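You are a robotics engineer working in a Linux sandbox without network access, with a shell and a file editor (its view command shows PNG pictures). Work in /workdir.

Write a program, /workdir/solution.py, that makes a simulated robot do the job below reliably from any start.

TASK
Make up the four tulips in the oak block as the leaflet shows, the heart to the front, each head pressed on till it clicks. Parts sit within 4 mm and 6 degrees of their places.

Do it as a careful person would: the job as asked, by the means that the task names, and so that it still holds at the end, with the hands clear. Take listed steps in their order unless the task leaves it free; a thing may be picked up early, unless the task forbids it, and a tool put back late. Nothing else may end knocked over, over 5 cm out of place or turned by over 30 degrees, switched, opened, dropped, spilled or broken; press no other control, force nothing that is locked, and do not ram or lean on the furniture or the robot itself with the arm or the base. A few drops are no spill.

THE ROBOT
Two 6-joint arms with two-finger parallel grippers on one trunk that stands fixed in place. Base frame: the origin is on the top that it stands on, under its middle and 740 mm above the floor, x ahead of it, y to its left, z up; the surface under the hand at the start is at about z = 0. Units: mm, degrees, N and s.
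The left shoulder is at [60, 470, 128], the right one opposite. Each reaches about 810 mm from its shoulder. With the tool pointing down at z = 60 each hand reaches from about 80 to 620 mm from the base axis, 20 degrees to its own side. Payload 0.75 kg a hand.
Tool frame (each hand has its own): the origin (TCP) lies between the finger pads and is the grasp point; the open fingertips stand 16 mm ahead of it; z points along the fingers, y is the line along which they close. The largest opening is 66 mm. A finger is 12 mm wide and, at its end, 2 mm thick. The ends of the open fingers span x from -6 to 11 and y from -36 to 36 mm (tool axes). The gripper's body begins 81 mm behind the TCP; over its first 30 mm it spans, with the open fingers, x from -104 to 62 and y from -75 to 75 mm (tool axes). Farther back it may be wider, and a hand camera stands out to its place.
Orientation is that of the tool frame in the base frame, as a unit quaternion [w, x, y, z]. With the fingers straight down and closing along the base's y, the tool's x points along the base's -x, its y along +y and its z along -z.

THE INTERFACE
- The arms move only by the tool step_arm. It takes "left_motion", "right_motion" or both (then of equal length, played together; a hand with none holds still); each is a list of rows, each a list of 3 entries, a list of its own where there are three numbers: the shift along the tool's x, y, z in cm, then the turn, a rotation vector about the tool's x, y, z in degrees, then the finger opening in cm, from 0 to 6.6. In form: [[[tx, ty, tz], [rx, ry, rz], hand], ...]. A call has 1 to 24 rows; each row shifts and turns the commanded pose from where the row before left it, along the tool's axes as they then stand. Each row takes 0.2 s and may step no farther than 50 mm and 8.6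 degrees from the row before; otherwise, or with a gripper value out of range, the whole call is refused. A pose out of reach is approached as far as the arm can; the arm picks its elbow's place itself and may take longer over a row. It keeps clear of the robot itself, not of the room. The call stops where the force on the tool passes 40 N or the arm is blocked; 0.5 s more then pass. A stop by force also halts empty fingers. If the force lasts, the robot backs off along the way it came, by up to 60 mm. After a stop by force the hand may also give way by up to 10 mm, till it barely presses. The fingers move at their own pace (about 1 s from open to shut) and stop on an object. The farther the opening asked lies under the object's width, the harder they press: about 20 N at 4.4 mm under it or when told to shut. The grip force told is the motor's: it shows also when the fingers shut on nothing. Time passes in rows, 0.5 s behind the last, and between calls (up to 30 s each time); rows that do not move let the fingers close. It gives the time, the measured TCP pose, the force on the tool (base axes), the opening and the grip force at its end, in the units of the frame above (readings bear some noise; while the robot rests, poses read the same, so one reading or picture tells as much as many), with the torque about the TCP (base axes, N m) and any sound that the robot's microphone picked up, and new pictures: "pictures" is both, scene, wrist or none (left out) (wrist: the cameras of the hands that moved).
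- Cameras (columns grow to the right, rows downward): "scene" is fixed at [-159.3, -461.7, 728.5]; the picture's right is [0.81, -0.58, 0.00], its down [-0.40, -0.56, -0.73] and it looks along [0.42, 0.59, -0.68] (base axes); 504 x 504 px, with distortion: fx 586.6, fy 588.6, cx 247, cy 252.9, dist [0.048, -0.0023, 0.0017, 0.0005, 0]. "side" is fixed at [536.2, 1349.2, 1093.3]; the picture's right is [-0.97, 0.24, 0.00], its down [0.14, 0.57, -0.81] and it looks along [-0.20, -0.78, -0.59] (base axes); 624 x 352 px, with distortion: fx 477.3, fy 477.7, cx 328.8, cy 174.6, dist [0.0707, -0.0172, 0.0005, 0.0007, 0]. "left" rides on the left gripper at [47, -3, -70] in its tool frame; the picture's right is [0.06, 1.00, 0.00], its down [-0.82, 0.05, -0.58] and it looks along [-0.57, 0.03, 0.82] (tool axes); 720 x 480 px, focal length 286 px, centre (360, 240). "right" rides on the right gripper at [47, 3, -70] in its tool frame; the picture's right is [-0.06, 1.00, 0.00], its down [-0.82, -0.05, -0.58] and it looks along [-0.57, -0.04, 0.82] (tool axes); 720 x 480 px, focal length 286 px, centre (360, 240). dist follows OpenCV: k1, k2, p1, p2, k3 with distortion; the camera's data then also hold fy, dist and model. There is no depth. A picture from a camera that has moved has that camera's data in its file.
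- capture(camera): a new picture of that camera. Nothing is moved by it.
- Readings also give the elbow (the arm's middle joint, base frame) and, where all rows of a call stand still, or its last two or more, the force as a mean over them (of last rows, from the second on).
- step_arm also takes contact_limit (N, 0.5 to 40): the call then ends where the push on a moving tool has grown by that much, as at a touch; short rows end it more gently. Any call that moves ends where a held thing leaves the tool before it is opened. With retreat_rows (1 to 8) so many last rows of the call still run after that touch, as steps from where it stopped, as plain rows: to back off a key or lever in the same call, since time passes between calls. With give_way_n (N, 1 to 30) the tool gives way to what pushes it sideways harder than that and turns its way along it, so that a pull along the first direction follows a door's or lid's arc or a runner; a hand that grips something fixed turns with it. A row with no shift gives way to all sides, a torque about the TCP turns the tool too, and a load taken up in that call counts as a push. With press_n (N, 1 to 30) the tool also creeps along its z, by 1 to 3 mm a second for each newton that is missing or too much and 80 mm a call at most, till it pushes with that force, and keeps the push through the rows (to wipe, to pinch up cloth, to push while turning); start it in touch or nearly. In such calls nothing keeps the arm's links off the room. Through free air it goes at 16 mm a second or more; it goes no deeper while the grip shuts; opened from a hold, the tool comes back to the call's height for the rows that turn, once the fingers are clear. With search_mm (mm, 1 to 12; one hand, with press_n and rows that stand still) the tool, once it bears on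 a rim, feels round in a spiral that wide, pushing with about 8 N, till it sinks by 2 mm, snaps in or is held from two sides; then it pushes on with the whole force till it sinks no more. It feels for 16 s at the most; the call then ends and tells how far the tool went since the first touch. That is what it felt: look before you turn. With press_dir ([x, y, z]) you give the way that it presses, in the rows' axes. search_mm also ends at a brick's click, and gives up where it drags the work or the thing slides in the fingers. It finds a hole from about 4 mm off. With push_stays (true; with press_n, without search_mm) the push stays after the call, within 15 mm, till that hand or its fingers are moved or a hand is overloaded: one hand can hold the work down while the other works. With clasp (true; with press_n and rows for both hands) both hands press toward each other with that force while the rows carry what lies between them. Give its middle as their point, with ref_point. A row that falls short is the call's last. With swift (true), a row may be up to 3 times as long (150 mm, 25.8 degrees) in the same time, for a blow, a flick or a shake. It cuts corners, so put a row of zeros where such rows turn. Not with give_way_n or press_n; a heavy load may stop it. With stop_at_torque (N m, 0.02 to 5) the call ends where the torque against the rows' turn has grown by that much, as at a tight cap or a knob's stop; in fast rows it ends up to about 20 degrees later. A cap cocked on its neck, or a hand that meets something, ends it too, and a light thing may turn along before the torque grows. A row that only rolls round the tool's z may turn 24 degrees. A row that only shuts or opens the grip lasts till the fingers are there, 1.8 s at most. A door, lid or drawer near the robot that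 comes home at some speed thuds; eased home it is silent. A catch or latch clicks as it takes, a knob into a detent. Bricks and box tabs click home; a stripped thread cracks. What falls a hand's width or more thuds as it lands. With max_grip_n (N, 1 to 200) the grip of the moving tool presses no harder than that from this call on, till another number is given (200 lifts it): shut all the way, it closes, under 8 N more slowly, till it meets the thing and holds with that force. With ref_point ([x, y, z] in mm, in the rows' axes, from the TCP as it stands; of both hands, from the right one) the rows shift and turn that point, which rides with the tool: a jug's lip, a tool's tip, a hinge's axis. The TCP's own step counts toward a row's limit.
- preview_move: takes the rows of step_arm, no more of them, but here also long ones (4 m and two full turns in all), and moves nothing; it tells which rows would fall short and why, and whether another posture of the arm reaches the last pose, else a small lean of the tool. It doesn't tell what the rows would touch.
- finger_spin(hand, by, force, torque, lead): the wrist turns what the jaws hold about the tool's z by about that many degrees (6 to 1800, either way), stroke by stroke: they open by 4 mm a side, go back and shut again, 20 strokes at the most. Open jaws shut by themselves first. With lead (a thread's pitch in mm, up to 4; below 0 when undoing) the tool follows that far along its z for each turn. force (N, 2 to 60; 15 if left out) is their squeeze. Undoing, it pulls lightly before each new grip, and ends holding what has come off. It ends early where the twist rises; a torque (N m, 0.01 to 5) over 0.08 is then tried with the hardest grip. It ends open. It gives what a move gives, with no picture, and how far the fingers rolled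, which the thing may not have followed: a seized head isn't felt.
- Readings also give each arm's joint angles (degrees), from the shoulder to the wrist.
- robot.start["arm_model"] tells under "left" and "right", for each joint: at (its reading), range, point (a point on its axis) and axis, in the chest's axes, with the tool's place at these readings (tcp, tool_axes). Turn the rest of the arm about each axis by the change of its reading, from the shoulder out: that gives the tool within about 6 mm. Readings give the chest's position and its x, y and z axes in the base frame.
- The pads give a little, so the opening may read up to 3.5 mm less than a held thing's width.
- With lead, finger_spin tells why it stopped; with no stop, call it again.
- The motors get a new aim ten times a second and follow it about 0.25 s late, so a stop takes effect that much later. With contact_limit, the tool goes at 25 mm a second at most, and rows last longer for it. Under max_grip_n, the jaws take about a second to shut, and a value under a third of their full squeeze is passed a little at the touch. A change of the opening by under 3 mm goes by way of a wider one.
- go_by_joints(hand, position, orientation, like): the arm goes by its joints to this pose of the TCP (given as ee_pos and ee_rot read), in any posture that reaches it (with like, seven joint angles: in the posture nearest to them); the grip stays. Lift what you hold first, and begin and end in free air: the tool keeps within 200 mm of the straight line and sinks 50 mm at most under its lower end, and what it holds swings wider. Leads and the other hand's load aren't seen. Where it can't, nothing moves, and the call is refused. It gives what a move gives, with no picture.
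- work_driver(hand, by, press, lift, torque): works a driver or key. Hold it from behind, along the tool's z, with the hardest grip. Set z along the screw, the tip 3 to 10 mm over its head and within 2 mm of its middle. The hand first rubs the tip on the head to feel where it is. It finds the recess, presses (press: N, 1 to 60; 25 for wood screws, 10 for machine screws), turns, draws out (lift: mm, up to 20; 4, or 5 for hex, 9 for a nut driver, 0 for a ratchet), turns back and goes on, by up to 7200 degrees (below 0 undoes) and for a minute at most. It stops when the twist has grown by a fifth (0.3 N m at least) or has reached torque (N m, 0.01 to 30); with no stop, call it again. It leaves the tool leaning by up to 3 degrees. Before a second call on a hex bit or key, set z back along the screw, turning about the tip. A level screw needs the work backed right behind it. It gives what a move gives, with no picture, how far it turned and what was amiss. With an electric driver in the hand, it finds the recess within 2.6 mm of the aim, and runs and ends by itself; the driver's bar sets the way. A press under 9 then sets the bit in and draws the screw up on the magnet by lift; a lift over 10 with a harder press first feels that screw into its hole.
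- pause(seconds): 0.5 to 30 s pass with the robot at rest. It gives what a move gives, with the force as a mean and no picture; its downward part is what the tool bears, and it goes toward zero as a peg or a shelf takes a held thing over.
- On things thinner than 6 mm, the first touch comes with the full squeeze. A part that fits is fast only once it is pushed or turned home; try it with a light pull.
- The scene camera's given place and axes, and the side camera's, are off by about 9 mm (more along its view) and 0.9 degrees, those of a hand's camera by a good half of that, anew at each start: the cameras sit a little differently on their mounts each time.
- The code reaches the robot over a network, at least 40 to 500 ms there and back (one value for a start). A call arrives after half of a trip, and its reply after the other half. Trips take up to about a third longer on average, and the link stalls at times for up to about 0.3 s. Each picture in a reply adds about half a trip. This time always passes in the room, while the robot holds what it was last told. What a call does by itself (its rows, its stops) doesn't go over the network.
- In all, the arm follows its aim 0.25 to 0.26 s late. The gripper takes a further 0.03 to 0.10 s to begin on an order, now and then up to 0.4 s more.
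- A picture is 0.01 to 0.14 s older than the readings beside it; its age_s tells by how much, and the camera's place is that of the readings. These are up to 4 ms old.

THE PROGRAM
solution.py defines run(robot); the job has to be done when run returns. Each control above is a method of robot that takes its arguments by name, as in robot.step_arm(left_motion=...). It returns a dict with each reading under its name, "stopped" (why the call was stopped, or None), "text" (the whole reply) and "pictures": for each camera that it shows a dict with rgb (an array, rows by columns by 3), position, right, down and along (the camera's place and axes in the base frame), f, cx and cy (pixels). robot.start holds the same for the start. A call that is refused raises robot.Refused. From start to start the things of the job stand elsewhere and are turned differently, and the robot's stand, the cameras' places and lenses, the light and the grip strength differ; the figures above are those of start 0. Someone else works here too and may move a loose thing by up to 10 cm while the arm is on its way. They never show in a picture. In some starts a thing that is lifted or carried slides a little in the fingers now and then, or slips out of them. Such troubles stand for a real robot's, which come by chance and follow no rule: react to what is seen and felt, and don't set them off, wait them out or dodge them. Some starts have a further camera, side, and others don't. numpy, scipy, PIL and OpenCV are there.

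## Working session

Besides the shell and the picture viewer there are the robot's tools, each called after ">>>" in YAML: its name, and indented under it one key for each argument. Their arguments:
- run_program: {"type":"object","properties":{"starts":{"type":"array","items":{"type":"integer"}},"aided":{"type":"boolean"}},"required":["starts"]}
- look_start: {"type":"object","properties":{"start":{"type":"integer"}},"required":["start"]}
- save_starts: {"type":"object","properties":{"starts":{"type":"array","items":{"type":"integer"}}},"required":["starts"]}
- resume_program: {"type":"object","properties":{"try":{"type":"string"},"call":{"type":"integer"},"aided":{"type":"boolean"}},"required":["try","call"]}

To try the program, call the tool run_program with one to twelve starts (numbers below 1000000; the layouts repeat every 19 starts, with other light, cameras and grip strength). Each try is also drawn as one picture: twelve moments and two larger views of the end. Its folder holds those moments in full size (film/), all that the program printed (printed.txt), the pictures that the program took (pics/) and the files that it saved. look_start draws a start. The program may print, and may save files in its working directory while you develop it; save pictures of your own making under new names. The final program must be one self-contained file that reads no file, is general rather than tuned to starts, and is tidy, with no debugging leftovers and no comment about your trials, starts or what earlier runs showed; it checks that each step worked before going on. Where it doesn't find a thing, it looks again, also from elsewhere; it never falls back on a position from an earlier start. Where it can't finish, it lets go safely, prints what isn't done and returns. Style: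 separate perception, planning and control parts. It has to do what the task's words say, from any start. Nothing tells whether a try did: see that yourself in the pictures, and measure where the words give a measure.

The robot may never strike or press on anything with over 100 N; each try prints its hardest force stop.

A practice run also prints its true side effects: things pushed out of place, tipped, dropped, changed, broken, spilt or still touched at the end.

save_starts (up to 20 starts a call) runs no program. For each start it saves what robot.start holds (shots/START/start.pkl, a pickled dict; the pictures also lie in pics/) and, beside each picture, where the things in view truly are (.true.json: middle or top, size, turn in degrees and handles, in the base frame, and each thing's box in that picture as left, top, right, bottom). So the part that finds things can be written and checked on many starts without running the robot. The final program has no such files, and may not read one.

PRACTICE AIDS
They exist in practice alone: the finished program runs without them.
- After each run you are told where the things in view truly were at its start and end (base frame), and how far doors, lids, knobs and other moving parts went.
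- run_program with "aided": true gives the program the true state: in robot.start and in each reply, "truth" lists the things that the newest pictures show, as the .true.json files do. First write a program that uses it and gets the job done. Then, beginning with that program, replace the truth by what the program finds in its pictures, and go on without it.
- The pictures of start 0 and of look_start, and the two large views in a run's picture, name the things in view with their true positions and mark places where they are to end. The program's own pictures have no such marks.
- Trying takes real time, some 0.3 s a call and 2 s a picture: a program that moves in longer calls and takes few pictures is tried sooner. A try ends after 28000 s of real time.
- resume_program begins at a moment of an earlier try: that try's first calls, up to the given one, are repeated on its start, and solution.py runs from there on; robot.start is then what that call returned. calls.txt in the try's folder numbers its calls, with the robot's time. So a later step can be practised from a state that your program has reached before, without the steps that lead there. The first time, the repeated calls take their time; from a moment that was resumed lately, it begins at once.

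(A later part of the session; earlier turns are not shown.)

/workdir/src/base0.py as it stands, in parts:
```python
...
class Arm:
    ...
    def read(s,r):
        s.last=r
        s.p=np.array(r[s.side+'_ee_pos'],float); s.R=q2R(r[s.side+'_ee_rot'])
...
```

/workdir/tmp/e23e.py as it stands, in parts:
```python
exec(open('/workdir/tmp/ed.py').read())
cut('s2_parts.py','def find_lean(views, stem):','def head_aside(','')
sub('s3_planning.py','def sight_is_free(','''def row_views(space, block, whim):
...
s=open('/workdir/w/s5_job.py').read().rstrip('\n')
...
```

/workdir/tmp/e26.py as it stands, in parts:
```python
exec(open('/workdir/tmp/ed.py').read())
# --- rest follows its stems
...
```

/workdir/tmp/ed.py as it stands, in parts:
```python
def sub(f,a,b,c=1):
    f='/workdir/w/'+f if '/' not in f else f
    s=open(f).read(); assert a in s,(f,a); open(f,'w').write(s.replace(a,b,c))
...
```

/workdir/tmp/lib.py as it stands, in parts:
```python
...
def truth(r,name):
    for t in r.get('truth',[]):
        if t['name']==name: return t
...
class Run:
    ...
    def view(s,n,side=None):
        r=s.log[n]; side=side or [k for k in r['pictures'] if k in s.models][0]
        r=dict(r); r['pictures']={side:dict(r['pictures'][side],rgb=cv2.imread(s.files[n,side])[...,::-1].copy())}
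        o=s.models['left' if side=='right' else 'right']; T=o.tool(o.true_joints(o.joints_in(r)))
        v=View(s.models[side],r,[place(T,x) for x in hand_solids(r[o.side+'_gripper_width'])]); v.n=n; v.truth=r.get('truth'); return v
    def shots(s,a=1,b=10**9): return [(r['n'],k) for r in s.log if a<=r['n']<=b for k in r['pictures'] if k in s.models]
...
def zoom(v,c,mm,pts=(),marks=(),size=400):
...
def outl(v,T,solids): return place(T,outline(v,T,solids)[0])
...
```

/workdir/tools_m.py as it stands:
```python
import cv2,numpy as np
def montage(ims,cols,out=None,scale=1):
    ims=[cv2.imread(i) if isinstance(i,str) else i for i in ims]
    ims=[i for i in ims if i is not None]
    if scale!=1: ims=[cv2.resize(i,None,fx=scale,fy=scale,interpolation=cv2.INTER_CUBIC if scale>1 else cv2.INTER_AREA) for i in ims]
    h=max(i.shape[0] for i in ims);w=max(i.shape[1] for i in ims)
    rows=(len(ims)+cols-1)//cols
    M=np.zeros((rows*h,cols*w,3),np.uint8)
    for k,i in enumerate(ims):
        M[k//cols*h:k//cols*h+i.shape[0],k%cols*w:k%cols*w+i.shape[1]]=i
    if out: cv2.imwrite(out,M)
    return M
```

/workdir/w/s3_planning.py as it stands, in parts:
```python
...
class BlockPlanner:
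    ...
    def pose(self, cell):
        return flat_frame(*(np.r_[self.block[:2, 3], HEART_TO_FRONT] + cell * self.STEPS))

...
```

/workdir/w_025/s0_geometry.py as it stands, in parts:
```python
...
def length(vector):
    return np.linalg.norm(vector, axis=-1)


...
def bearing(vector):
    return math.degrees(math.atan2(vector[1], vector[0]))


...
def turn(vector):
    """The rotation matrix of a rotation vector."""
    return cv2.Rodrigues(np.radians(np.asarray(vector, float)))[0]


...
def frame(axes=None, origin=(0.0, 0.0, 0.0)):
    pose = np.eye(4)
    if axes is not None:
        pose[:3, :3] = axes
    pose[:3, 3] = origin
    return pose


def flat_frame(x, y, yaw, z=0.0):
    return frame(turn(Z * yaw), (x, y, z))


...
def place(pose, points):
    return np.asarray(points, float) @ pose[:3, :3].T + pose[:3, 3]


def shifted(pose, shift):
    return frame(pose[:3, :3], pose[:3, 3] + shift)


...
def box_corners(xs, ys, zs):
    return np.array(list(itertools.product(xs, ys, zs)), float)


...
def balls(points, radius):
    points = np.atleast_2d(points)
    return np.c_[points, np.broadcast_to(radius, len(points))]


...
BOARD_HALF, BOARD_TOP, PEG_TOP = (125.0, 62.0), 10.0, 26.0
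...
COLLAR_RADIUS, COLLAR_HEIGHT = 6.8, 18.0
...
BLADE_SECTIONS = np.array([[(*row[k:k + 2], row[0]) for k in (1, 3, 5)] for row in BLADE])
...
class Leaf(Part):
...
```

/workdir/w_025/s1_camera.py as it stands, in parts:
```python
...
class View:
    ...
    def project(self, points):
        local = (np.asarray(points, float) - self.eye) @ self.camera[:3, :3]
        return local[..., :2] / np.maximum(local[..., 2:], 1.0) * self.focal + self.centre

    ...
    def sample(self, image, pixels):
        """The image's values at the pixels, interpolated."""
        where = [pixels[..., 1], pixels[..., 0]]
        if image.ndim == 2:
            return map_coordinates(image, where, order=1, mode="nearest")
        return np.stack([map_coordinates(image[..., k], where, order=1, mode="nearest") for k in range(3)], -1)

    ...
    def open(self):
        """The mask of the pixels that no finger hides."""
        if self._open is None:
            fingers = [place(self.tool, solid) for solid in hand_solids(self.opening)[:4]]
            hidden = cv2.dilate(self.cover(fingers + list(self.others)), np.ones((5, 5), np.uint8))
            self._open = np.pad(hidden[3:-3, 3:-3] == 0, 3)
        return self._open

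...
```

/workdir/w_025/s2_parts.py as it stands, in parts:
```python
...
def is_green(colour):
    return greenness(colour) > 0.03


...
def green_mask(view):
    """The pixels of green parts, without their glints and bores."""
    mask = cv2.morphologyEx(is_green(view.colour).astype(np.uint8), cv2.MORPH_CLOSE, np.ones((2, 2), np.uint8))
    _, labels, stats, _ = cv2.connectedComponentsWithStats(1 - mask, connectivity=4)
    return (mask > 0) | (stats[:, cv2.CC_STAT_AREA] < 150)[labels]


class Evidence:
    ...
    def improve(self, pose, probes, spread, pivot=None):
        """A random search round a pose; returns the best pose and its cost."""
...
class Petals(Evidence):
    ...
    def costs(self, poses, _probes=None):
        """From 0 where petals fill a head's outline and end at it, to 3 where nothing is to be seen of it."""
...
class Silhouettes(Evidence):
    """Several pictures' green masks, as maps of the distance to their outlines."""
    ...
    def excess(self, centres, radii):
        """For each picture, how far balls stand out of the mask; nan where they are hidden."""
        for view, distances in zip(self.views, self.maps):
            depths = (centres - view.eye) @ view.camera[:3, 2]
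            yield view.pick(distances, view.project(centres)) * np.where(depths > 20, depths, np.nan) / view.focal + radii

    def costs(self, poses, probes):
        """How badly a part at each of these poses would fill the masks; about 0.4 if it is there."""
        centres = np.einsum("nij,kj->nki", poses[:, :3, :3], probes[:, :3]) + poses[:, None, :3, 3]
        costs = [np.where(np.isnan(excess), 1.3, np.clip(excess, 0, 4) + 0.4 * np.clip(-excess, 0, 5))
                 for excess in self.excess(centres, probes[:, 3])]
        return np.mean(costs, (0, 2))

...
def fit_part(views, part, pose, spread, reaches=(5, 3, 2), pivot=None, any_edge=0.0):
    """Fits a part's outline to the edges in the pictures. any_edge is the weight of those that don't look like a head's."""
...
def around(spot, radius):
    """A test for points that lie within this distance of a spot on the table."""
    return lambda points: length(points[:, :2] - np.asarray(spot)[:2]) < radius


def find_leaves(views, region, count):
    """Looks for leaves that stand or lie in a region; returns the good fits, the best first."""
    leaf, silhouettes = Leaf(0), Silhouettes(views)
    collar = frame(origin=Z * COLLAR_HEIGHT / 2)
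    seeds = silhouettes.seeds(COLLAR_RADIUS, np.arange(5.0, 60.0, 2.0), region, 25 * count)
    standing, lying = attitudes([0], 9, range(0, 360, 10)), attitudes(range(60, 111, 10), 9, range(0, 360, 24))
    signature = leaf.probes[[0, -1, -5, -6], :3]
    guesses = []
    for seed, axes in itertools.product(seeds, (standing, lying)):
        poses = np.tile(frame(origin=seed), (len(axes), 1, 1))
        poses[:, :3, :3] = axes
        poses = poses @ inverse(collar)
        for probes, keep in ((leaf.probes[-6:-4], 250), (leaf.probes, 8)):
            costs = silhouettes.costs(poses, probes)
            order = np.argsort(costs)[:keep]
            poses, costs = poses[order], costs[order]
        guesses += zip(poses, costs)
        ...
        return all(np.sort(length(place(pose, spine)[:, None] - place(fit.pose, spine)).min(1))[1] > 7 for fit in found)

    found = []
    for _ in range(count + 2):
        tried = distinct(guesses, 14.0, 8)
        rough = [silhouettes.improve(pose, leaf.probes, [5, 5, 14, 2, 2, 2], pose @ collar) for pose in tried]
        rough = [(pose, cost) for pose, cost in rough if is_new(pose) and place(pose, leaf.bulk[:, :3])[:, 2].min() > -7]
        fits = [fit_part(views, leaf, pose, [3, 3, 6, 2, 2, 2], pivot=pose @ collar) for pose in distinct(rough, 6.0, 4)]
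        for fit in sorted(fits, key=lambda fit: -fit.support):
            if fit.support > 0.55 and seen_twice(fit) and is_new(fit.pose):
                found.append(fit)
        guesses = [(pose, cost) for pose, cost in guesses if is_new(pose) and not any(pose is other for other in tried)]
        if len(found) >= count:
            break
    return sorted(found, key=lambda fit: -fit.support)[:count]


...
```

```bash
cd /workdir/tmp && cat > fl.py <<'EOF'
from lib import *
R=Run('026_start18')
S=R.shots(60,169); print(S)
ims=[]
sel=[s for s in S if s[1]=='right'][6:10]
for n,k in sel:
    v=R.view(n,k); ims.append(np.vstack([v.rgb[::-1,::-1,::-1], cv2.cvtColor((green_mask(v)*255).astype(np.uint8),cv2.COLOR_GRAY2BGR)[::-1,::-1]]))
print(sel)
cv2.imwrite('fl.png',cv2.resize(np.hstack(ims),None,fx=.68,fy=.68,interpolation=cv2.INTER_AREA))
EOF
python3 fl.py
```

```text
[(60, 'left'), (62, 'left'), (64, 'left'), (68, 'right'), (70, 'right'), (72, 'right'), (74, 'right'), (76, 'right'), (79, 'right'), (81, 'right'), (83, 'right'), (85, 'right'), (87, 'right'), (89, 'right'), (91, 'right'), (93, 'right'), (95, 'right'), (97, 'right'), (99, 'right'), (101, 'right'), (103, 'right'), (105, 'right'), (107, 'right'), (109, 'right'), (111, 'right'), (113, 'right'), (115, 'right'), (117, 'right'), (119, 'right'), (121, 'right'), (123, 'right'), (125, 'right'), (127, 'right'), (129, 'right'), (131, 'right'), (133, 'right'), (135, 'right'), (137, 'right'), (140, 'right'), (142, 'right'), (144, 'right'), (146, 'right'), (148, 'right'), (150, 'right'), (152, 'right'), (154, 'right'), (156, 'right'), (158, 'right'), (161, 'right'), (163, 'right'), (165, 'right'), (167, 'right'), (169, 'right')]
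[(81, 'right'), (83, 'right'), (85, 'right'), (87, 'right')]
```

View /workdir/tmp/fl.png

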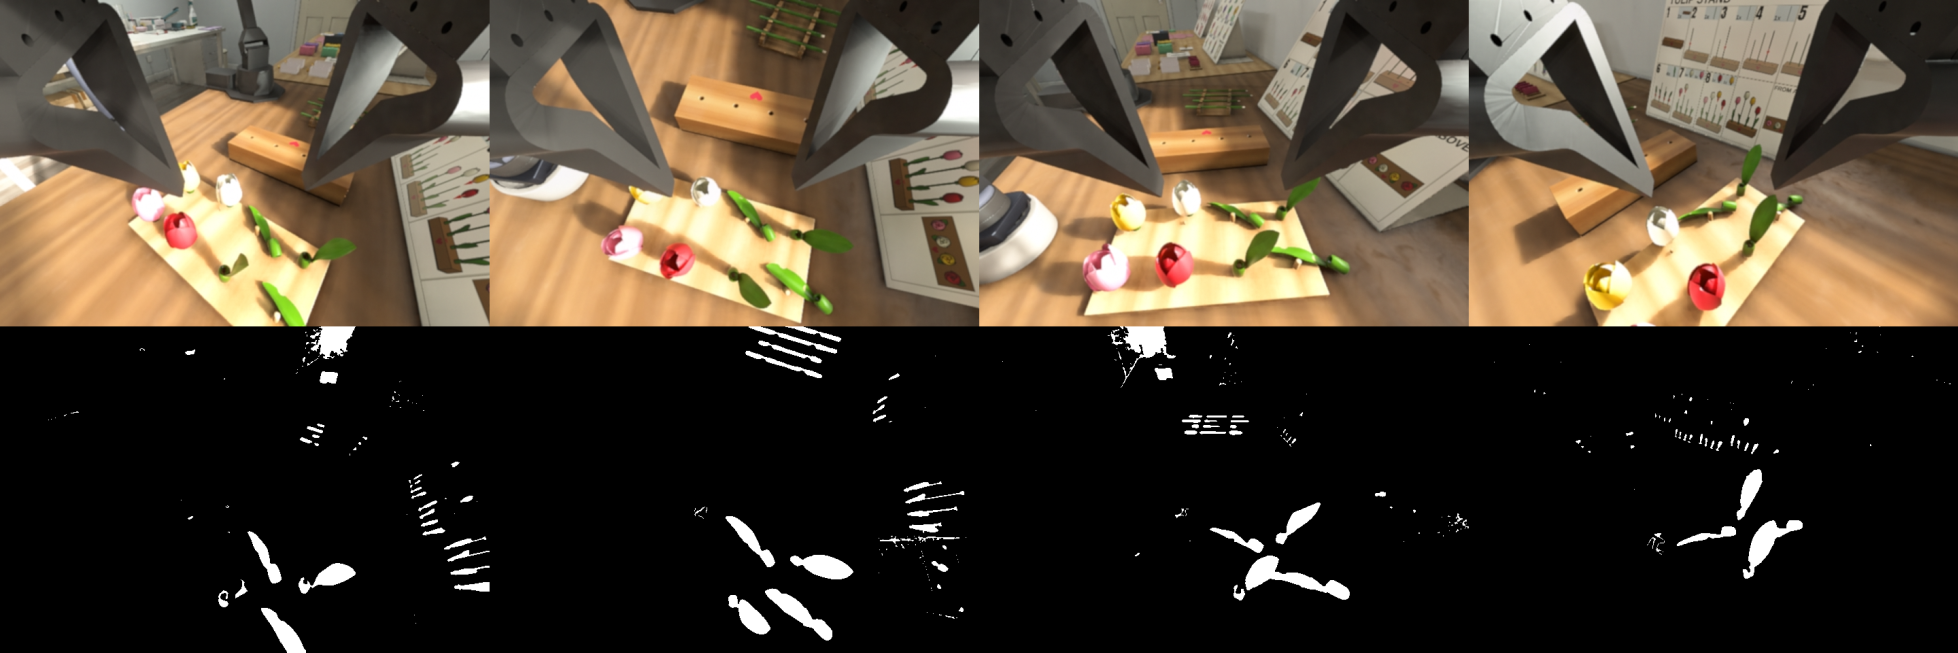

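```bash
cd /workdir/tmp && grep -n "def greenness" -A8 ../w/s1_camera.py; grep -n "class View" -A48 ../w/s1_camera.py | head -90; cat > fl2.py <<'EOF'
from lib import *
R=Run('026_start18')
vs=[R.view(n,'right') for n in (81,83,85,87)]
leaf=Leaf(0); sil=Silhouettes(vs)
T=[flat_frame(281,-111.4,-9,12)@frame(turn(Y*3)),flat_frame(357.3,-57.7,-10,12)@frame(turn(Y*3))]
seeds=sil.seeds(COLLAR_RADIUS,np.arange(5.,60.,2.),around((320,-80),170),100)
ims=[]
for t in T:
    c=place(t,Z*COLLAR_HEIGHT/2); print('seed d',np.sort(length(seeds-c))[:3],len(seeds),'cost',sil.costs(t[None],leaf.probes),sil.costs(frame(origin=c)[None],balls((0,0,0),COLLAR_RADIUS)))
    f=fit_part(vs,leaf,t,[3,3,6,2,2,2],pivot=t@frame(origin=Z*9)); print(f.support,f.pose[:3,3],[len(m.points) for m in f.marks])
    cc=place(t,leaf.probes[:,:3].mean(0))
    ims.append(np.hstack([zoom(v,cc,55,pts=[outl(v,f.pose,leaf.solids)],marks=f.marks,size=400) for v in vs]))
    for v in vs: print(v.sample(v.colour,v.project(place(t,[Z*4,Z*9,BLADE_SECTIONS[4,1]]))).round().tolist())
cv2.imwrite('fl.png',np.vstack(ims))
EOF
python3 fl2.py
```

```text
96:def greenness(colour):
97-    """About 0.1 to 0.5 on the green parts, and below zero on wood, petals and paper."""
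98-    red, green, blue = np.moveaxis(colour, -1, 0)
99-    return (green - np.maximum(0.9 * red, 1.15 * blue)) / (green + 20.0) - np.clip((red - 170.0) / 600.0, 0, 1)
100-
101-
102-def find_edges(view, pose, points, outward, reach, gate=None):
103-    """Looks for the outline near points of a thing, along the given directions in the picture.
104-
12:class View:
13-    """One picture of a hand's camera, with the joint angles that it was taken at."""
14-
15-    def __init__(self, model, reply, others=()):
16-        picture = reply["pictures"][model.side]
17-        self.model = model
18-        self.joints = model.joints_in(reply)
19-        self.opening = reply[model.side + "_gripper_width"]
20-        self.focal = picture["f"]
21-        self.centre = np.array([picture["cx"], picture["cy"]]) - 0.5
22-        self.rgb = np.asarray(picture["rgb"])
23-        self.others = others
24-        self.update()
25-
26-    def update(self):
27-        """Takes the camera's pose from the arm's present calibration."""
28-        self.tool = self.model.tool(self.model.true_joints(self.joints))
29-        self.camera = self.tool @ self.model.mount
30-        self._open = None
31-
32-    def align(self, point, pixel):
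33-        """Turns the camera's pose so that the point shows at this pixel."""
34-        self.camera = frame(turn_onto(self.rays(pixel), point - self.eye) @ self.camera[:3, :3], self.eye)
35-
36-    @property
37-    def eye(self):
38-        return self.camera[:3, 3]
39-
40-    @property
41-    @functools.lru_cache(8)
42-    def colour(self):
43-        return cv2.GaussianBlur(self.rgb.astype(np.float32), (0, 0), 0.7)
44-
45-    def project(self, points):
46-        local = (np.asarray(points, float) - self.eye) @ self.camera[:3, :3]
47-        return local[..., :2] / np.maximum(local[..., 2:], 1.0) * self.focal + self.centre
48-
49-    def rays(self, pixels):
50-        flat = (np.asarray(pixels, float) - self.centre) / self.focal
51-        return unit(np.concatenate([flat, np.ones_like(flat[..., :1])], -1)) @ self.camera[:3, :3].T
52-
53-    def on_level(self, pixels, height):
54-        rays = self.rays(pixels)
55-        return self.eye + rays * (height - self.eye[2]) / np.minimum(rays[..., 2:], -1e-3)
56-
57-    def scale(self, point):
58-        """Pixels to the millimetre at a point."""
59-        return self.focal / max((point - self.eye) @ self.camera[:3, 2], 1.0)
60-
seed d [41.54 53.95 55.19] 100 cost [1.96] [3.77]
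0.7121212121212122 [ 282.67 -110.32   11.91] [29, 68, 68, 70]
[[121.0, 126.0, 46.0], [66.0, 54.0, 14.0], [164.0, 152.0, 69.0]]
[[59.0, 48.0, 17.0], [61.0, 47.0, 18.0], [88.0, 111.0, 34.0]]
[[103.0, 111.0, 33.0], [86.0, 93.0, 27.0], [87.0, 109.0, 27.0]]
[[93.0, 91.0, 30.0], [95.0, 99.0, 33.0], [74.0, 102.0, 22.0]]
seed d [27.13 29.31 30.88] 100 cost [1.89] [3.5]
0.8338368580060423 [357.38 -56.23  12.07] [75, 82, 53, 66]
[[114.0, 147.0, 36.0], [108.0, 146.0, 39.0], [77.0, 109.0, 29.0]]
[[81.0, 90.0, 27.0], [66.0, 78.0, 22.0], [64.0, 94.0, 20.0]]
[[75.0, 75.0, 22.0], [77.0, 89.0, 23.0], [61.0, 93.0, 20.0]]
[[75.0, 74.0, 22.0], [85.0, 89.0, 28.0], [59.0, 94.0, 22.0]]
```

View /workdir/tmp/fl.png

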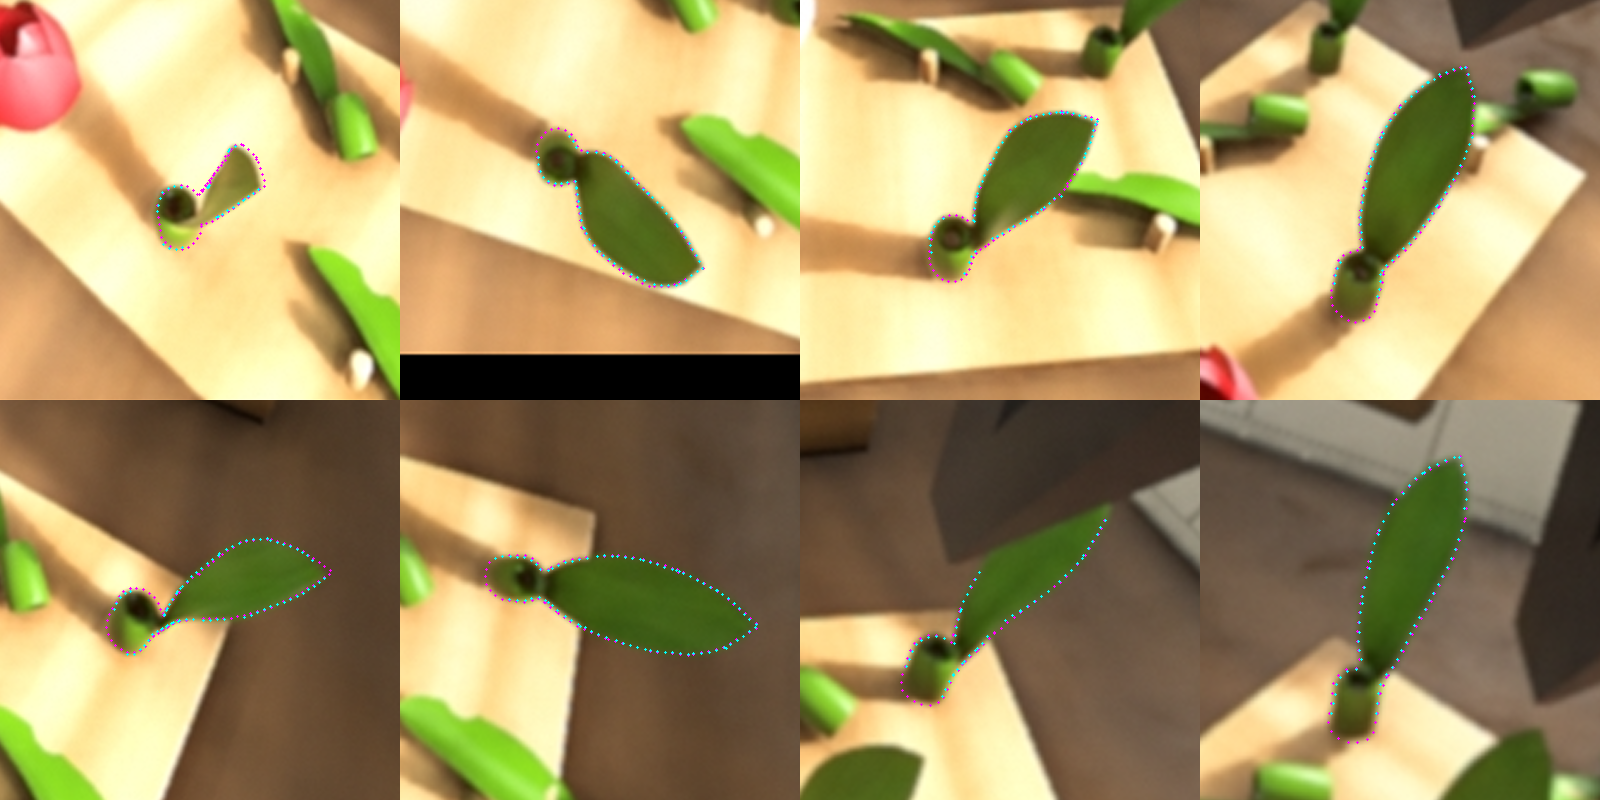

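```bash
cd /workdir/tmp && sed -n '/^class Part/,/^def hand_solids/p' ../w/s0_geometry.py | head -90; python3 - <<'EOF'
from lib import *
print(Leaf(0).probes)
EOF
ls -d ../runs/02[1-6]*
```

```text
class Part:
    """A loose part. Its frame has the origin in the middle of its foot and z along its axis.

    solids make up its outline, probes are balls that touch that outline from within, and bulk is
    balls that hold all of it. width is what the fingers span. Its pose is None while it is in a
    hand or nobody knows where it is.
    """

    def __init__(self, name, colour, width, solids, probes, bulk):
        self.name, self.colour, self.width = name, colour, width
        self.solids, self.probes, self.bulk = solids, probes, bulk
        self.pose = None
        self.last_seen = np.array([300.0, 0.0, 0.0])
        # A fitted part is secured once it has been pushed home (a stem), squared by the fingers (a leaf) or has clicked (a head).
        self.fitted = self.secured = False


class Stem(Part):
    def __init__(self, size):
        self.size, self.shoulder = size, size - PIN_LENGTH
        solid = lathe((0, 2.4), (0.8, STEM_RADIUS), (self.shoulder, STEM_RADIUS))
        super().__init__(f"{size:.0f} mm stem", "green", 2 * STEM_RADIUS, [solid],
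                         balls(along(Z * 3, Z * (self.shoulder - 3), 9), STEM_RADIUS),
                         balls(along(Z * 2, Z * (size - 2), 5), 3.5))


class Leaf(Part):
    def __init__(self, number):
        collar = balls([Z * 6.5, Z * 11.5], COLLAR_RADIUS)
        rims = BLADE_SECTIONS[2:, ::2].reshape(-1, 3)
        blade = np.vstack([BLADE_SECTIONS[1:], (BLADE_SECTIONS[1:-1] + BLADE_SECTIONS[2:]) / 2]).reshape(-1, 3)
        super().__init__(f"leaf {number}", "green", 2 * COLLAR_RADIUS, LEAF_SOLIDS,
                         np.vstack([collar] * 3 + [balls(rims, 0.0)]),
                         np.vstack([collar + (0, 0, 0, 0.7), balls(blade, 1.5)]))


def leaf_direction(pose):
    return bearing(np.cross(pose[:3, 1], Z))


class Head(Part):
    def __init__(self, colour):
        socket = lathe((0, SOCKET_RADIUS), (SOCKET_HEIGHT, SOCKET_RADIUS))
        probes = np.array([(0, 0, HEAD_MIDDLE, HEAD_RADIUS), (0, 0, 4, 4), (0, 0, 22, 16), (0, 0, 43, 13.5)], float)
        super().__init__(f"{colour} head", colour, 2 * HEAD_RADIUS, [socket, lathe(*BULB)], probes, probes + (0, 0, 0, 1.5))


# The hand as convex solids in the tool frame. A finger is given for the +y side, shut.
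FINGER_SOLIDS = (
    np.vstack([box_corners((-2.5, 8), (0, 2), [16]), box_corners((-19, 20), (3, 21), [-36])]),
    np.vstack([box_corners((-19, 24), (3, 42), [-36]), box_corners((-30, 30), (6, 42), [-81])]),
)
BODY_SOLIDS = (
    box_corners((-35, 35), (-75, 75), (-81, -111)),
    np.vstack([box_corners([-104], (-24, 24), (-92, -112)), box_corners([-62], (-24, 24), [-81]),
               box_corners([-35], (-24, 24), (-81, -140)), box_corners([-85], (-24, 24), [-135])]),
    box_corners((35, 63), (-18, 18), (-62, -111)),
    box_corners((-36, 36), (-42, 42), (-111, -205)),
)
FINGER_EDGES = np.array([[[8.3, 1.6, 15.8], [14.0, 14.3, -12.7]],
                         [[4.7, 0.0, 15.9], [-0.9, -0.1, 15.8]],
                         [[-1.6, -0.1, 15.7], [-16.6, 4.1, -25.2]]])
WIDE_OPEN = 66.0
PAD_MIDDLE, FINGER_TIPS = 2.7, 16.0


def hand_solids(opening):
[[  0.    0.    6.5   6.8]
 [  0.    0.   11.5   6.8]
 [  0.    0.    6.5   6.8]
 [  0.    0.   11.5   6.8]
 [  0.    0.    6.5   6.8]
 [  0.    0.   11.5   6.8]
 [  7.2  -7.7  28.    0. ]
 [  6.9   7.6  28.    0. ]
 [  8.2 -10.1  39.    0. ]
 [  8.8   9.2  39.    0. ]
 [ 11.9 -11.6  50.    0. ]
 [ 11.   10.   50.    0. ]
 [ 17.7 -11.8  60.    0. ]
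 [ 12.9   9.5  60.    0. ]
 [ 22.3 -10.5  69.    0. ]
 [ 16.9   8.2  69.    0. ]
 [ 26.   -7.   76.    0. ]
 [ 23.1   5.3  76.    0. ]
 [ 29.8  -0.6  82.    0. ]
 [ 29.8  -0.4  82.    0. ]]
../runs/021_start10
../runs/021_start2
../runs/021_start7
../runs/021_start8
../runs/022_start10
../runs/022_start11
../runs/022_start15
../runs/022_start8
../runs/023_start11
../runs/024_start11
../runs/025_start11
../runs/026_start10
../runs/026_start14
../runs/026_start17
../runs/026_start18
```

```bash
cd /workdir && cat > tmp/e27.py <<'EOF'
exec(open('/workdir/tmp/ed.py').read())
sub('s2_parts.py', '''    """The pixels of green parts, without their glints and bores."""
    mask = cv2.morphologyEx(is_green(view.colour).astype(np.uint8), cv2.MORPH_CLOSE, np.ones((2, 2), np.uint8))
''', '''    """The pixels of green parts, with their glints and bores, and with the sides that warm light turns olive."""
    red, green, blue = np.moveaxis(view.colour, -1, 0)
    mask, olive = is_green(view.colour).astype(np.uint8), (blue < 0.44 * green) & (green > 0.8 * red) & (red < 150)
    for _ in range(3):
        mask |= cv2.dilate(mask, np.ones((3, 3), np.uint8)) & olive
    mask = cv2.morphologyEx(mask, cv2.MORPH_CLOSE, np.ones((2, 2), np.uint8))
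''')
sub('s2_parts.py', '''def find_leaves(views, region, count):''', '''def standing_guesses(silhouettes, leaf, region):
    """Poses, with their costs, at which the blade of a leaf that stands on the board or the table would fill the masks."""
    spine = BLADE_SECTIONS[4, 1]
    grid = box_corners(np.arange(0.0, 700.0, 3.0), np.arange(-600.0, 600.0, 3.0), [spine[2], spine[2] + BOARD_TOP + 1.0])
    grid = grid[region(grid)]
    outside = np.nan_to_num(np.clip(list(silhouettes.excess(grid, 0.0)), 0, 4), nan=1.0).mean(0)
    grid = grid[outside < 0.6]
    turned = np.array([flat_frame(0.0, 0.0, angle) @ frame(origin=-spine) for angle in range(0, 360, 12)])
    poses = np.array([shifted(pose, point) for point in grid[::len(grid) // 800 + 1] for pose in turned]).reshape(-1, 4, 4)
    costs = silhouettes.costs(poses, leaf.probes)
    return [(poses[k], costs[k]) for k in np.argsort(costs)[:300]]


def find_leaves(views, region, count):''')
sub('s2_parts.py', '''    guesses = []
    for seed, axes in''', '''    guesses = standing_guesses(silhouettes, leaf, region)
    for seed, axes in''')
EOF
cp w/s2_parts.py tmp/s2_old.py; python3 tmp/e27.py; cd tmp; cat > fl3.py <<'EOF'
from lib import *
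if os.environ.get('OLD'): exec(open('s2_old.py').read())
for d in sys.argv[1:]:
    R=Run(d); ck=[n[0] for n in R.notes if n[1]=='CHECKPOINT'][0]
    S=[s for s in R.shots(R.ncal+1,ck) if s[1]=='right']
    tr=np.array([t['centre'] for t in R.log[0]['truth'] if t['name']=='tulip leaf']); mid=tr.mean(0); out=[]
    sets=[S[k:k+4] for k in range(6,len(S),10)]+[S[0:3]]
    for s in sets[:3]+sets[3:][-1:]:
        vs=[R.view(*x) for x in s]; t0=time.process_time(); F=find_leaves(vs,around(mid,170),4)
        out.append(' '.join('%.2f/%.0f'%(f.support,length(tr-place(f.pose,(11.5,0,41))).min()) for f in F)+' (%.0fs)'%(time.process_time()-t0))
    print(d,' | '.join(out),flush=True)
EOF
(python3 fl3.py 026_start18 026_start10 026_start17 022_start8 022_start15 021_start7 021_start2 > a.txt 2>&1 &  OLD=1 python3 fl3.py 026_start18 026_start10 026_start17 022_start8 022_start15 021_start7 021_start2 > b.txt 2>&1; wait); cat a.txt; echo; cat b.txt
```

```text
026_start18 0.83/3 0.75/3 0.63/2 (4s) | 0.85/3 0.75/3 0.63/2 (4s) | 0.80/1 0.69/2 0.66/3 (3s) | 0.60/53 0.56/21 0.55/10 0.55/4 (3s)
026_start10 0.91/3 0.89/3 0.85/2 0.74/2 (4s) | 0.84/5 0.83/6 0.82/13 0.64/12 (3s)
026_start17 0.94/3 0.93/4 0.93/3 0.91/2 (2s) | 0.96/4 0.96/4 0.67/6 0.63/6 (3s)
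022_start8 0.89/6 0.87/4 0.85/5 0.74/5 (2s) | 0.81/7 0.57/29 (4s)
022_start15 0.93/7 0.93/6 0.92/6 0.83/6 (3s) | 0.98/9 0.94/8 0.93/9 0.85/7 (3s)
021_start7 0.98/5 0.98/5 0.98/6 0.97/5 (4s) | 0.97/4 0.93/4 0.89/7 0.68/7 (2s)
021_start2 0.95/4 0.93/3 0.92/4 0.86/4 (1s) | 0.99/5 0.94/6 0.92/5 0.90/6 (2s)

026_start18 0.76/3 0.63/2 (3s) | 0.75/3 0.63/2 (4s) | 0.69/2 0.66/3 (4s) | 0.58/23 0.56/14 0.56/4 (3s)
026_start10 0.91/3 0.89/3 0.86/2 0.75/2 (2s) | 0.84/5 0.84/6 0.82/13 0.64/12 (2s)
026_start17 0.94/3 0.93/4 0.92/3 0.91/2 (2s) | 0.96/4 0.67/6 0.60/6 (4s)
022_start8 0.89/6 0.87/4 0.86/5 0.74/5 (2s) | 0.83/6 0.58/31 (3s)
022_start15 0.93/7 0.93/6 0.92/6 0.84/6 (2s) | 0.98/9 0.94/8 0.93/8 0.88/8 (2s)
021_start7 0.98/5 0.98/5 0.98/6 0.97/5 (2s) | 0.97/5 0.94/4 0.89/7 0.67/4 (1s)
021_start2 0.95/4 0.93/3 0.92/4 0.86/4 (2s) | 0.99/5 0.94/6 0.92/5 0.90/6 (2s)
```

```bash
cd /workdir/tmp && cat >> fl2.py <<'EOF'
G=standing_guesses(sil,leaf,around((320,-80),170))
for t in T:
    near=[(c,p) for p,c in G if length(p[:3,3]-t[:3,3])<12]; print('guesses',len(near),[(round(c,2),p[:3,3].round(),round(bearing(p[:3,0]))) for c,p in near[:3]])
    if near:
        p,c=sil.improve(near[0][1],leaf.probes,[5,5,14,2,2,2],near[0][1]@frame(origin=Z*9)); print(c,p[:3,3],p[:3,2]); f=fit_part(vs,leaf,p,[3,3,6,2,2,2],pivot=p@frame(origin=Z*9)); print(f.support,f.pose[:3,3])
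print([round(c,2) for p,c in G[::30]])
cv2.imwrite('fl.png',np.hstack([cv2.resize((green_mask(v)*255).astype(np.uint8)[::-1,::-1][200:,200:600],None,fx=1.2,fy=1.2) for v in vs]))
EOF
python3 fl2.py | grep -v "^\[\["
```

```text
seed d [41.54 53.43 54.75] 100 cost [1.71] [2.91]
0.7121212121212122 [ 282.67 -110.32   11.91] [29, 68, 68, 70]
seed d [2.57 3.17 6.42] 100 cost [1.61] [2.4]
0.8338368580060423 [357.38 -56.23  12.07] [75, 82, 53, 66]
guesses 20 [(np.float64(1.38), array([ 284., -110.,   11.]), -12), (np.float64(1.51), array([ 285., -107.,   11.]), -24), (np.float64(1.79), array([ 281., -110.,   11.]), -12)]
1.1081829769700895 [ 282.37 -109.64   11.14] [0.04 0.02 1.  ]
0.7203647416413373 [ 282.68 -110.27   11.92]
guesses 49 [(np.float64(1.05), array([359., -56.,  11.]), -12), (np.float64(1.21), array([360., -53.,  11.]), -24), (np.float64(1.34), array([357., -56.,  11.]), -24)]
0.7099389276510176 [357.32 -55.29  12.  ] [0.04 0.   1.  ]
0.8338368580060423 [357.36 -56.24  12.05]
[np.float64(1.05), np.float64(1.84), np.float64(1.94), np.float64(2.02), np.float64(2.06), np.float64(2.09), np.float64(2.11), np.float64(2.13), np.float64(2.16), np.float64(2.18)]
```

```bash
cd /workdir/tmp && cat > fl4.py <<'EOF'
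from lib import *
src=open('../w/s2_parts.py').read().replace("        for fit in sorted(fits, key=lambda fit: -fit.support):","        print('  round',[(round(c,2),p[:3,3].round().tolist()) for p,c in rough]); print('   fits',[(round(f.support,2),f.pose[:3,3].round().tolist()) for f in fits])\n        for fit in sorted(fits, key=lambda fit: -fit.support):")
exec(src)
np.set_printoptions(legacy='1.25')
R=Run('026_start18')
vs=[R.view(n,'right') for n in (81,83,85,87)]
for f in find_leaves(vs,around((320,-80),170),4): print(f.support,f.pose[:3,3])
EOF
python3 fl4.py
```

```text
  round [(0.63, [326.0, -64.0, 22.0]), (0.67, [326.0, -63.0, 20.0]), (0.69, [325.0, -67.0, 24.0]), (0.69, [357.0, -55.0, 12.0]), (0.72, [399.0, -135.0, 17.0]), (0.69, [325.0, -67.0, 24.0]), (0.71, [401.0, -137.0, 13.0]), (0.77, [402.0, -135.0, 9.0])]
   fits [(0.75, [327.0, -65.0, 19.0]), (0.46, [326.0, -67.0, 23.0]), (0.83, [357.0, -56.0, 12.0]), (0.49, [326.0, -67.0, 22.0])]
  round [(0.7, [400.0, -135.0, 14.0]), (0.73, [401.0, -134.0, 10.0]), (0.74, [402.0, -135.0, 11.0]), (1.03, [403.0, -138.0, 13.0]), (0.75, [399.0, -135.0, 18.0])]
   fits [(0.63, [400.0, -135.0, 11.0]), (0.63, [400.0, -135.0, 11.0]), (0.34, [404.0, -137.0, 8.0])]
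  round [(0.97, [401.0, -130.0, 13.0]), (1.02, [402.0, -129.0, 11.0])]
   fits [(0.3, [402.0, -133.0, 15.0]), (0.27, [405.0, -130.0, 5.0])]
  round [(1.02, [407.0, -131.0, 8.0]), (0.98, [401.0, -131.0, 15.0]), (1.01, [404.0, -131.0, 10.0]), (1.13, [399.0, -129.0, 17.0])]
   fits [(0.33, [402.0, -133.0, 15.0]), (0.27, [403.0, -133.0, 7.0]), (0.27, [406.0, -132.0, 3.0]), (0.21, [399.0, -131.0, 18.0])]
  round [(1.04, [405.0, -139.0, 10.0]), (1.0, [403.0, -130.0, 11.0])]
   fits [(0.28, [405.0, -131.0, 4.0]), (0.34, [406.0, -136.0, 5.0])]
  round [(1.08, [403.0, -128.0, 9.0])]
   fits [(0.26, [405.0, -130.0, 8.0])]
0.8338368580060423 [357.36 -56.24  12.06]
0.7478991596638656 [326.87 -65.13  18.86]
0.6299212598425197 [ 400.22 -135.32   11.04]
```

```bash
cd /workdir && awk '$1>=1574 && $1<=1640' runs/026_start18/notes.txt | grep -vE "settle|follow" | cut -c1-170; cd tmp; python3 - <<'EOF'
from lib import *
R=Run('026_start18'); last=None
for r in R.log[1600:]:
    t=truth(r,'yellow tulip head'); s=truth(r,'long stem')
    if t:
        cur=(t['centre'][2],t['tilt'],s and s['centre'][2])
        if cur!=last: print(r['n'],t['centre'],t['tilt'],t.get('foot_top_z'),s and s['centre']); last=cur
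for r in R.log:
    for l in r.get('text','').splitlines():
        if l.startswith('heard'): print(r['n'],l[:100])
EOF
```

```text
1574 t5016 CHECKPOINT the red head
1574 t5016 grasp [[0.22, right, yellow head, [29, 42, -180.00, 2, 0.00, 0.00]]]
1580 t5043 again 0.79 1.67 T[163.8 -22.2  12.8] z[-0.02 -0.    1.  ] x[1.   0.05 0.02]
1584 t5052 gripped 32.50 [-0.05 -0.31  0.09]
1586 t5057 way 2.00 60.00 9.00 [57.6  32.5  52.01  1.99 53.54 -2.97]
1591 t5076 watch -36.00 57.00 [ 60.24 -13.06 123.23 -54.29  25.1   65.33]
1593 t5080 unseen None
1594 t5082 held 0.87 [-0.42  0.03  0.69] [-0.33 -0.13  0.17]
1594 t5082 off [ 0.22  6.31 10.5 ] 2.61 T[396.4  70.5 198.4] z[-0.02 -0.03  1.  ] x[1.   0.   0.02]
1599 t5091 held 0.81 [ 0.04 -0.09  0.12] [-0.2   0.31  0.17]
1599 t5091 off [ 0.16 -0.32 11.31] 0.42 T[396.2  70.6 198.6] z[-0.02 -0.02  1.  ] x[1.   0.   0.02]
1604 t5101 held 0.79 [ 0.18 -0.22 -0.21] [ 0.1   0.12 -0.12]
1604 t5101 off [-0.07 -1.14  2.91] 0.73 T[395.8  70.6 198.4] z[-0.03 -0.02  1.  ] x[1.   0.   0.03]
1609 t5111 held 0.82 [-0.09  0.18  0.29] [-0.05  0.04  0.03]
1609 t5111 off [-0.79  0.15  3.94] 0.94 T[395.8  71.  198.5] z[-0.03 -0.02  1.  ] x[1.   0.   0.03]
1614 t5120 held 0.86 [-0.02  0.05  0.17] [-0.06 -0.12  0.04]
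1614 t5120 off [0.32 0.53 4.51] 1.48 T[395.7  70.7 198.3] z[-0.03 -0.02  1.  ] x[1.   0.   0.03]
1615 t5123 lower 0.00 [-0.55  0.38  0.79] [ 1.3  3.2 -0.6]
1616 t5125 lower 1.50 [-0.74  0.58 -1.6 ] [ 0.1  1.1 -2.8]
1617 t5127 lower 3.00 [-0.2   0.54 -1.6 ] [ 0.4  1.  -1.1]
1618 t5128 in touch [-2.97 -3.45 -2.87]
1618 t5128 held 0.69 [-0.81 -0.08  0.68] [-0.03  0.25 -0.  ]
1623 t5138 caught
1624 t5141 lower -4.00 [-0.4  -0.35  7.19] [-3.1 -6.5 -3.9]
1625 t5143 lower 0.00 [-0.22 -0.29  1.78] [-2.9 -6.9 -5.1]
1626 t5145 lower 3.00 [ 0.15 -0.06 -0.89] [-4.3 -7.6 -5.8]
1627 t5146 press 2.50 [-0.51  0.09 -0.01] [ 0.1 -0.5  1.1] 0
1628 t5147 press 5.00 [-0.83 -0.3  -2.86] [3.4 4.1 6.6] 0
1629 t5148 press 7.50 [-0.83 -0.98 -3.63] [-2.6 -4.4  2.9] 0
1630 t5150 press 10.00 [-1.66 -2.75 -5.09] [ -8.  -12.4  -1.1] 1
1630 t5150 seated 5.88 1
1631 t5151 upright [ -5.98  -7.95 180.71]
1638 t5166 CHECKPOINT the yellow head
1600 [393.0, 68.0, 230.0] 4 [200.0, 260.0] [397.0, 72.0, 105.0]
1602 [393.0, 68.0, 229.0] 4 [199.0, 259.0] [397.0, 72.0, 105.0]
1603 [393.0, 68.0, 230.0] 4 [200.0, 260.0] [397.0, 72.0, 105.0]
1605 [394.0, 69.0, 233.0] 5 [202.0, 263.0] [397.0, 72.0, 105.0]
1606 [393.0, 68.0, 230.0] 4 [200.0, 260.0] [397.0, 72.0, 105.0]
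1607 [393.0, 70.0, 231.0] 5 [201.0, 261.0] [397.0, 72.0, 105.0]
1610 [393.0, 69.0, 229.0] 5 [199.0, 260.0] [397.0, 72.0, 105.0]
1611 [394.0, 69.0, 232.0] 5 [201.0, 262.0] [397.0, 72.0, 105.0]
1613 [393.0, 69.0, 231.0] 5 [201.0, 262.0] [397.0, 72.0, 105.0]
1614 [393.0, 69.0, 232.0] 5 [201.0, 262.0] [397.0, 72.0, 105.0]
1615 [393.0, 69.0, 228.0] 5 [198.0, 259.0] [398.0, 72.0, 105.0]
1616 [392.0, 69.0, 226.0] 8 [195.0, 257.0] [398.0, 72.0, 105.0]
1618 [393.0, 69.0, 226.0] 8 [195.0, 257.0] [398.0, 72.0, 106.0]
1619 [392.0, 67.0, 248.0] 7 [217.0, 279.0] [397.0, 71.0, 127.0]
1620 [391.0, 67.0, 246.0] 7 [215.0, 277.0] [397.0, 71.0, 126.0]
1621 [392.0, 68.0, 242.0] 7 [211.0, 273.0] [397.0, 72.0, 121.0]
1622 [392.0, 68.0, 239.0] 7 [208.0, 270.0] [397.0, 72.0, 118.0]
1624 [392.0, 68.0, 234.0] 6 [204.0, 265.0] [397.0, 72.0, 114.0]
1625 [393.0, 68.0, 229.0] 5 [199.0, 260.0] [397.0, 72.0, 108.0]
1626 [393.0, 69.0, 226.0] 5 [196.0, 257.0] [398.0, 72.0, 105.0]
1628 [393.0, 68.0, 224.0] 5 [193.0, 254.0] [397.0, 72.0, 105.0]
1629 [393.0, 68.0, 223.0] 5 [193.0, 253.0] [397.0, 71.0, 105.0]
1630 [392.0, 66.0, 221.0] 4 [191.0, 252.0] [397.0, 70.0, 105.0]
1631 [392.0, 66.0, 222.0] 4 [191.0, 252.0] [397.0, 70.0, 105.0]
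1632 [400.0, 77.0, 226.0] 2 [197.0, 256.0] [400.0, 74.0, 110.0]
1633 [399.0, 76.0, 231.0] 2 [201.0, 260.0] [400.0, 74.0, 114.0]
1634 [399.0, 78.0, 226.0] 2 [196.0, 255.0] [400.0, 75.0, 109.0]
1636 [400.0, 78.0, 233.0] 2 [203.0, 262.0] [400.0, 75.0, 116.0]
1637 [398.0, 77.0, 222.0] 2 [192.0, 251.0] [399.0, 75.0, 105.0]
1668 [398.0, 78.0, 222.0] 3 [192.0, 251.0] [399.0, 75.0, 105.0]
1801 [402.0, 75.0, 222.0] 1 [193.0, 251.0] [401.0, 74.0, 105.0]
1802 [402.0, 75.0, 223.0] 1 [194.0, 252.0] [401.0, 74.0, 107.0]
1803 [402.0, 75.0, 223.0] 1 [194.0, 252.0] [401.0, 74.0, 106.0]
1805 [403.0, 75.0, 222.0] 1 [193.0, 251.0] [401.0, 74.0, 105.0]
1854 [405.0, 75.0, 222.0] 0 [193.0, 251.0] [402.0, 74.0, 105.0]
1895 [403.0, 73.0, 224.0] 1 [195.0, 253.0] [401.0, 73.0, 107.0]
1896 [403.0, 73.0, 223.0] 1 [194.0, 253.0] [401.0, 73.0, 107.0]
1897 [404.0, 75.0, 221.0] 1 [192.0, 250.0] [401.0, 74.0, 105.0]
1898 [404.0, 73.0, 224.0] 1 [195.0, 253.0] [401.0, 73.0, 107.0]
1900 [402.0, 71.0, 222.0] 1 [193.0, 251.0] [401.0, 72.0, 105.0]
1915 [401.0, 75.0, 222.0] 2 [192.0, 251.0] [400.0, 74.0, 105.0]
1916 [405.0, 75.0, 222.0] 1 [192.0, 251.0] [402.0, 74.0, 105.0]
1933 [398.0, 73.0, 222.0] 2 [192.0, 251.0] [399.0, 73.0, 105.0]
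1967 [403.0, 73.0, 223.0] 2 [194.0, 253.0] [401.0, 73.0, 107.0]
1968 [403.0, 73.0, 224.0] 2 [195.0, 254.0] [401.0, 73.0, 108.0]
1969 [403.0, 74.0, 222.0] 2 [192.0, 251.0] [401.0, 73.0, 105.0]
1278 heard: snap
1360 heard: snap
1568 heard: snap
1630 heard: snap
```

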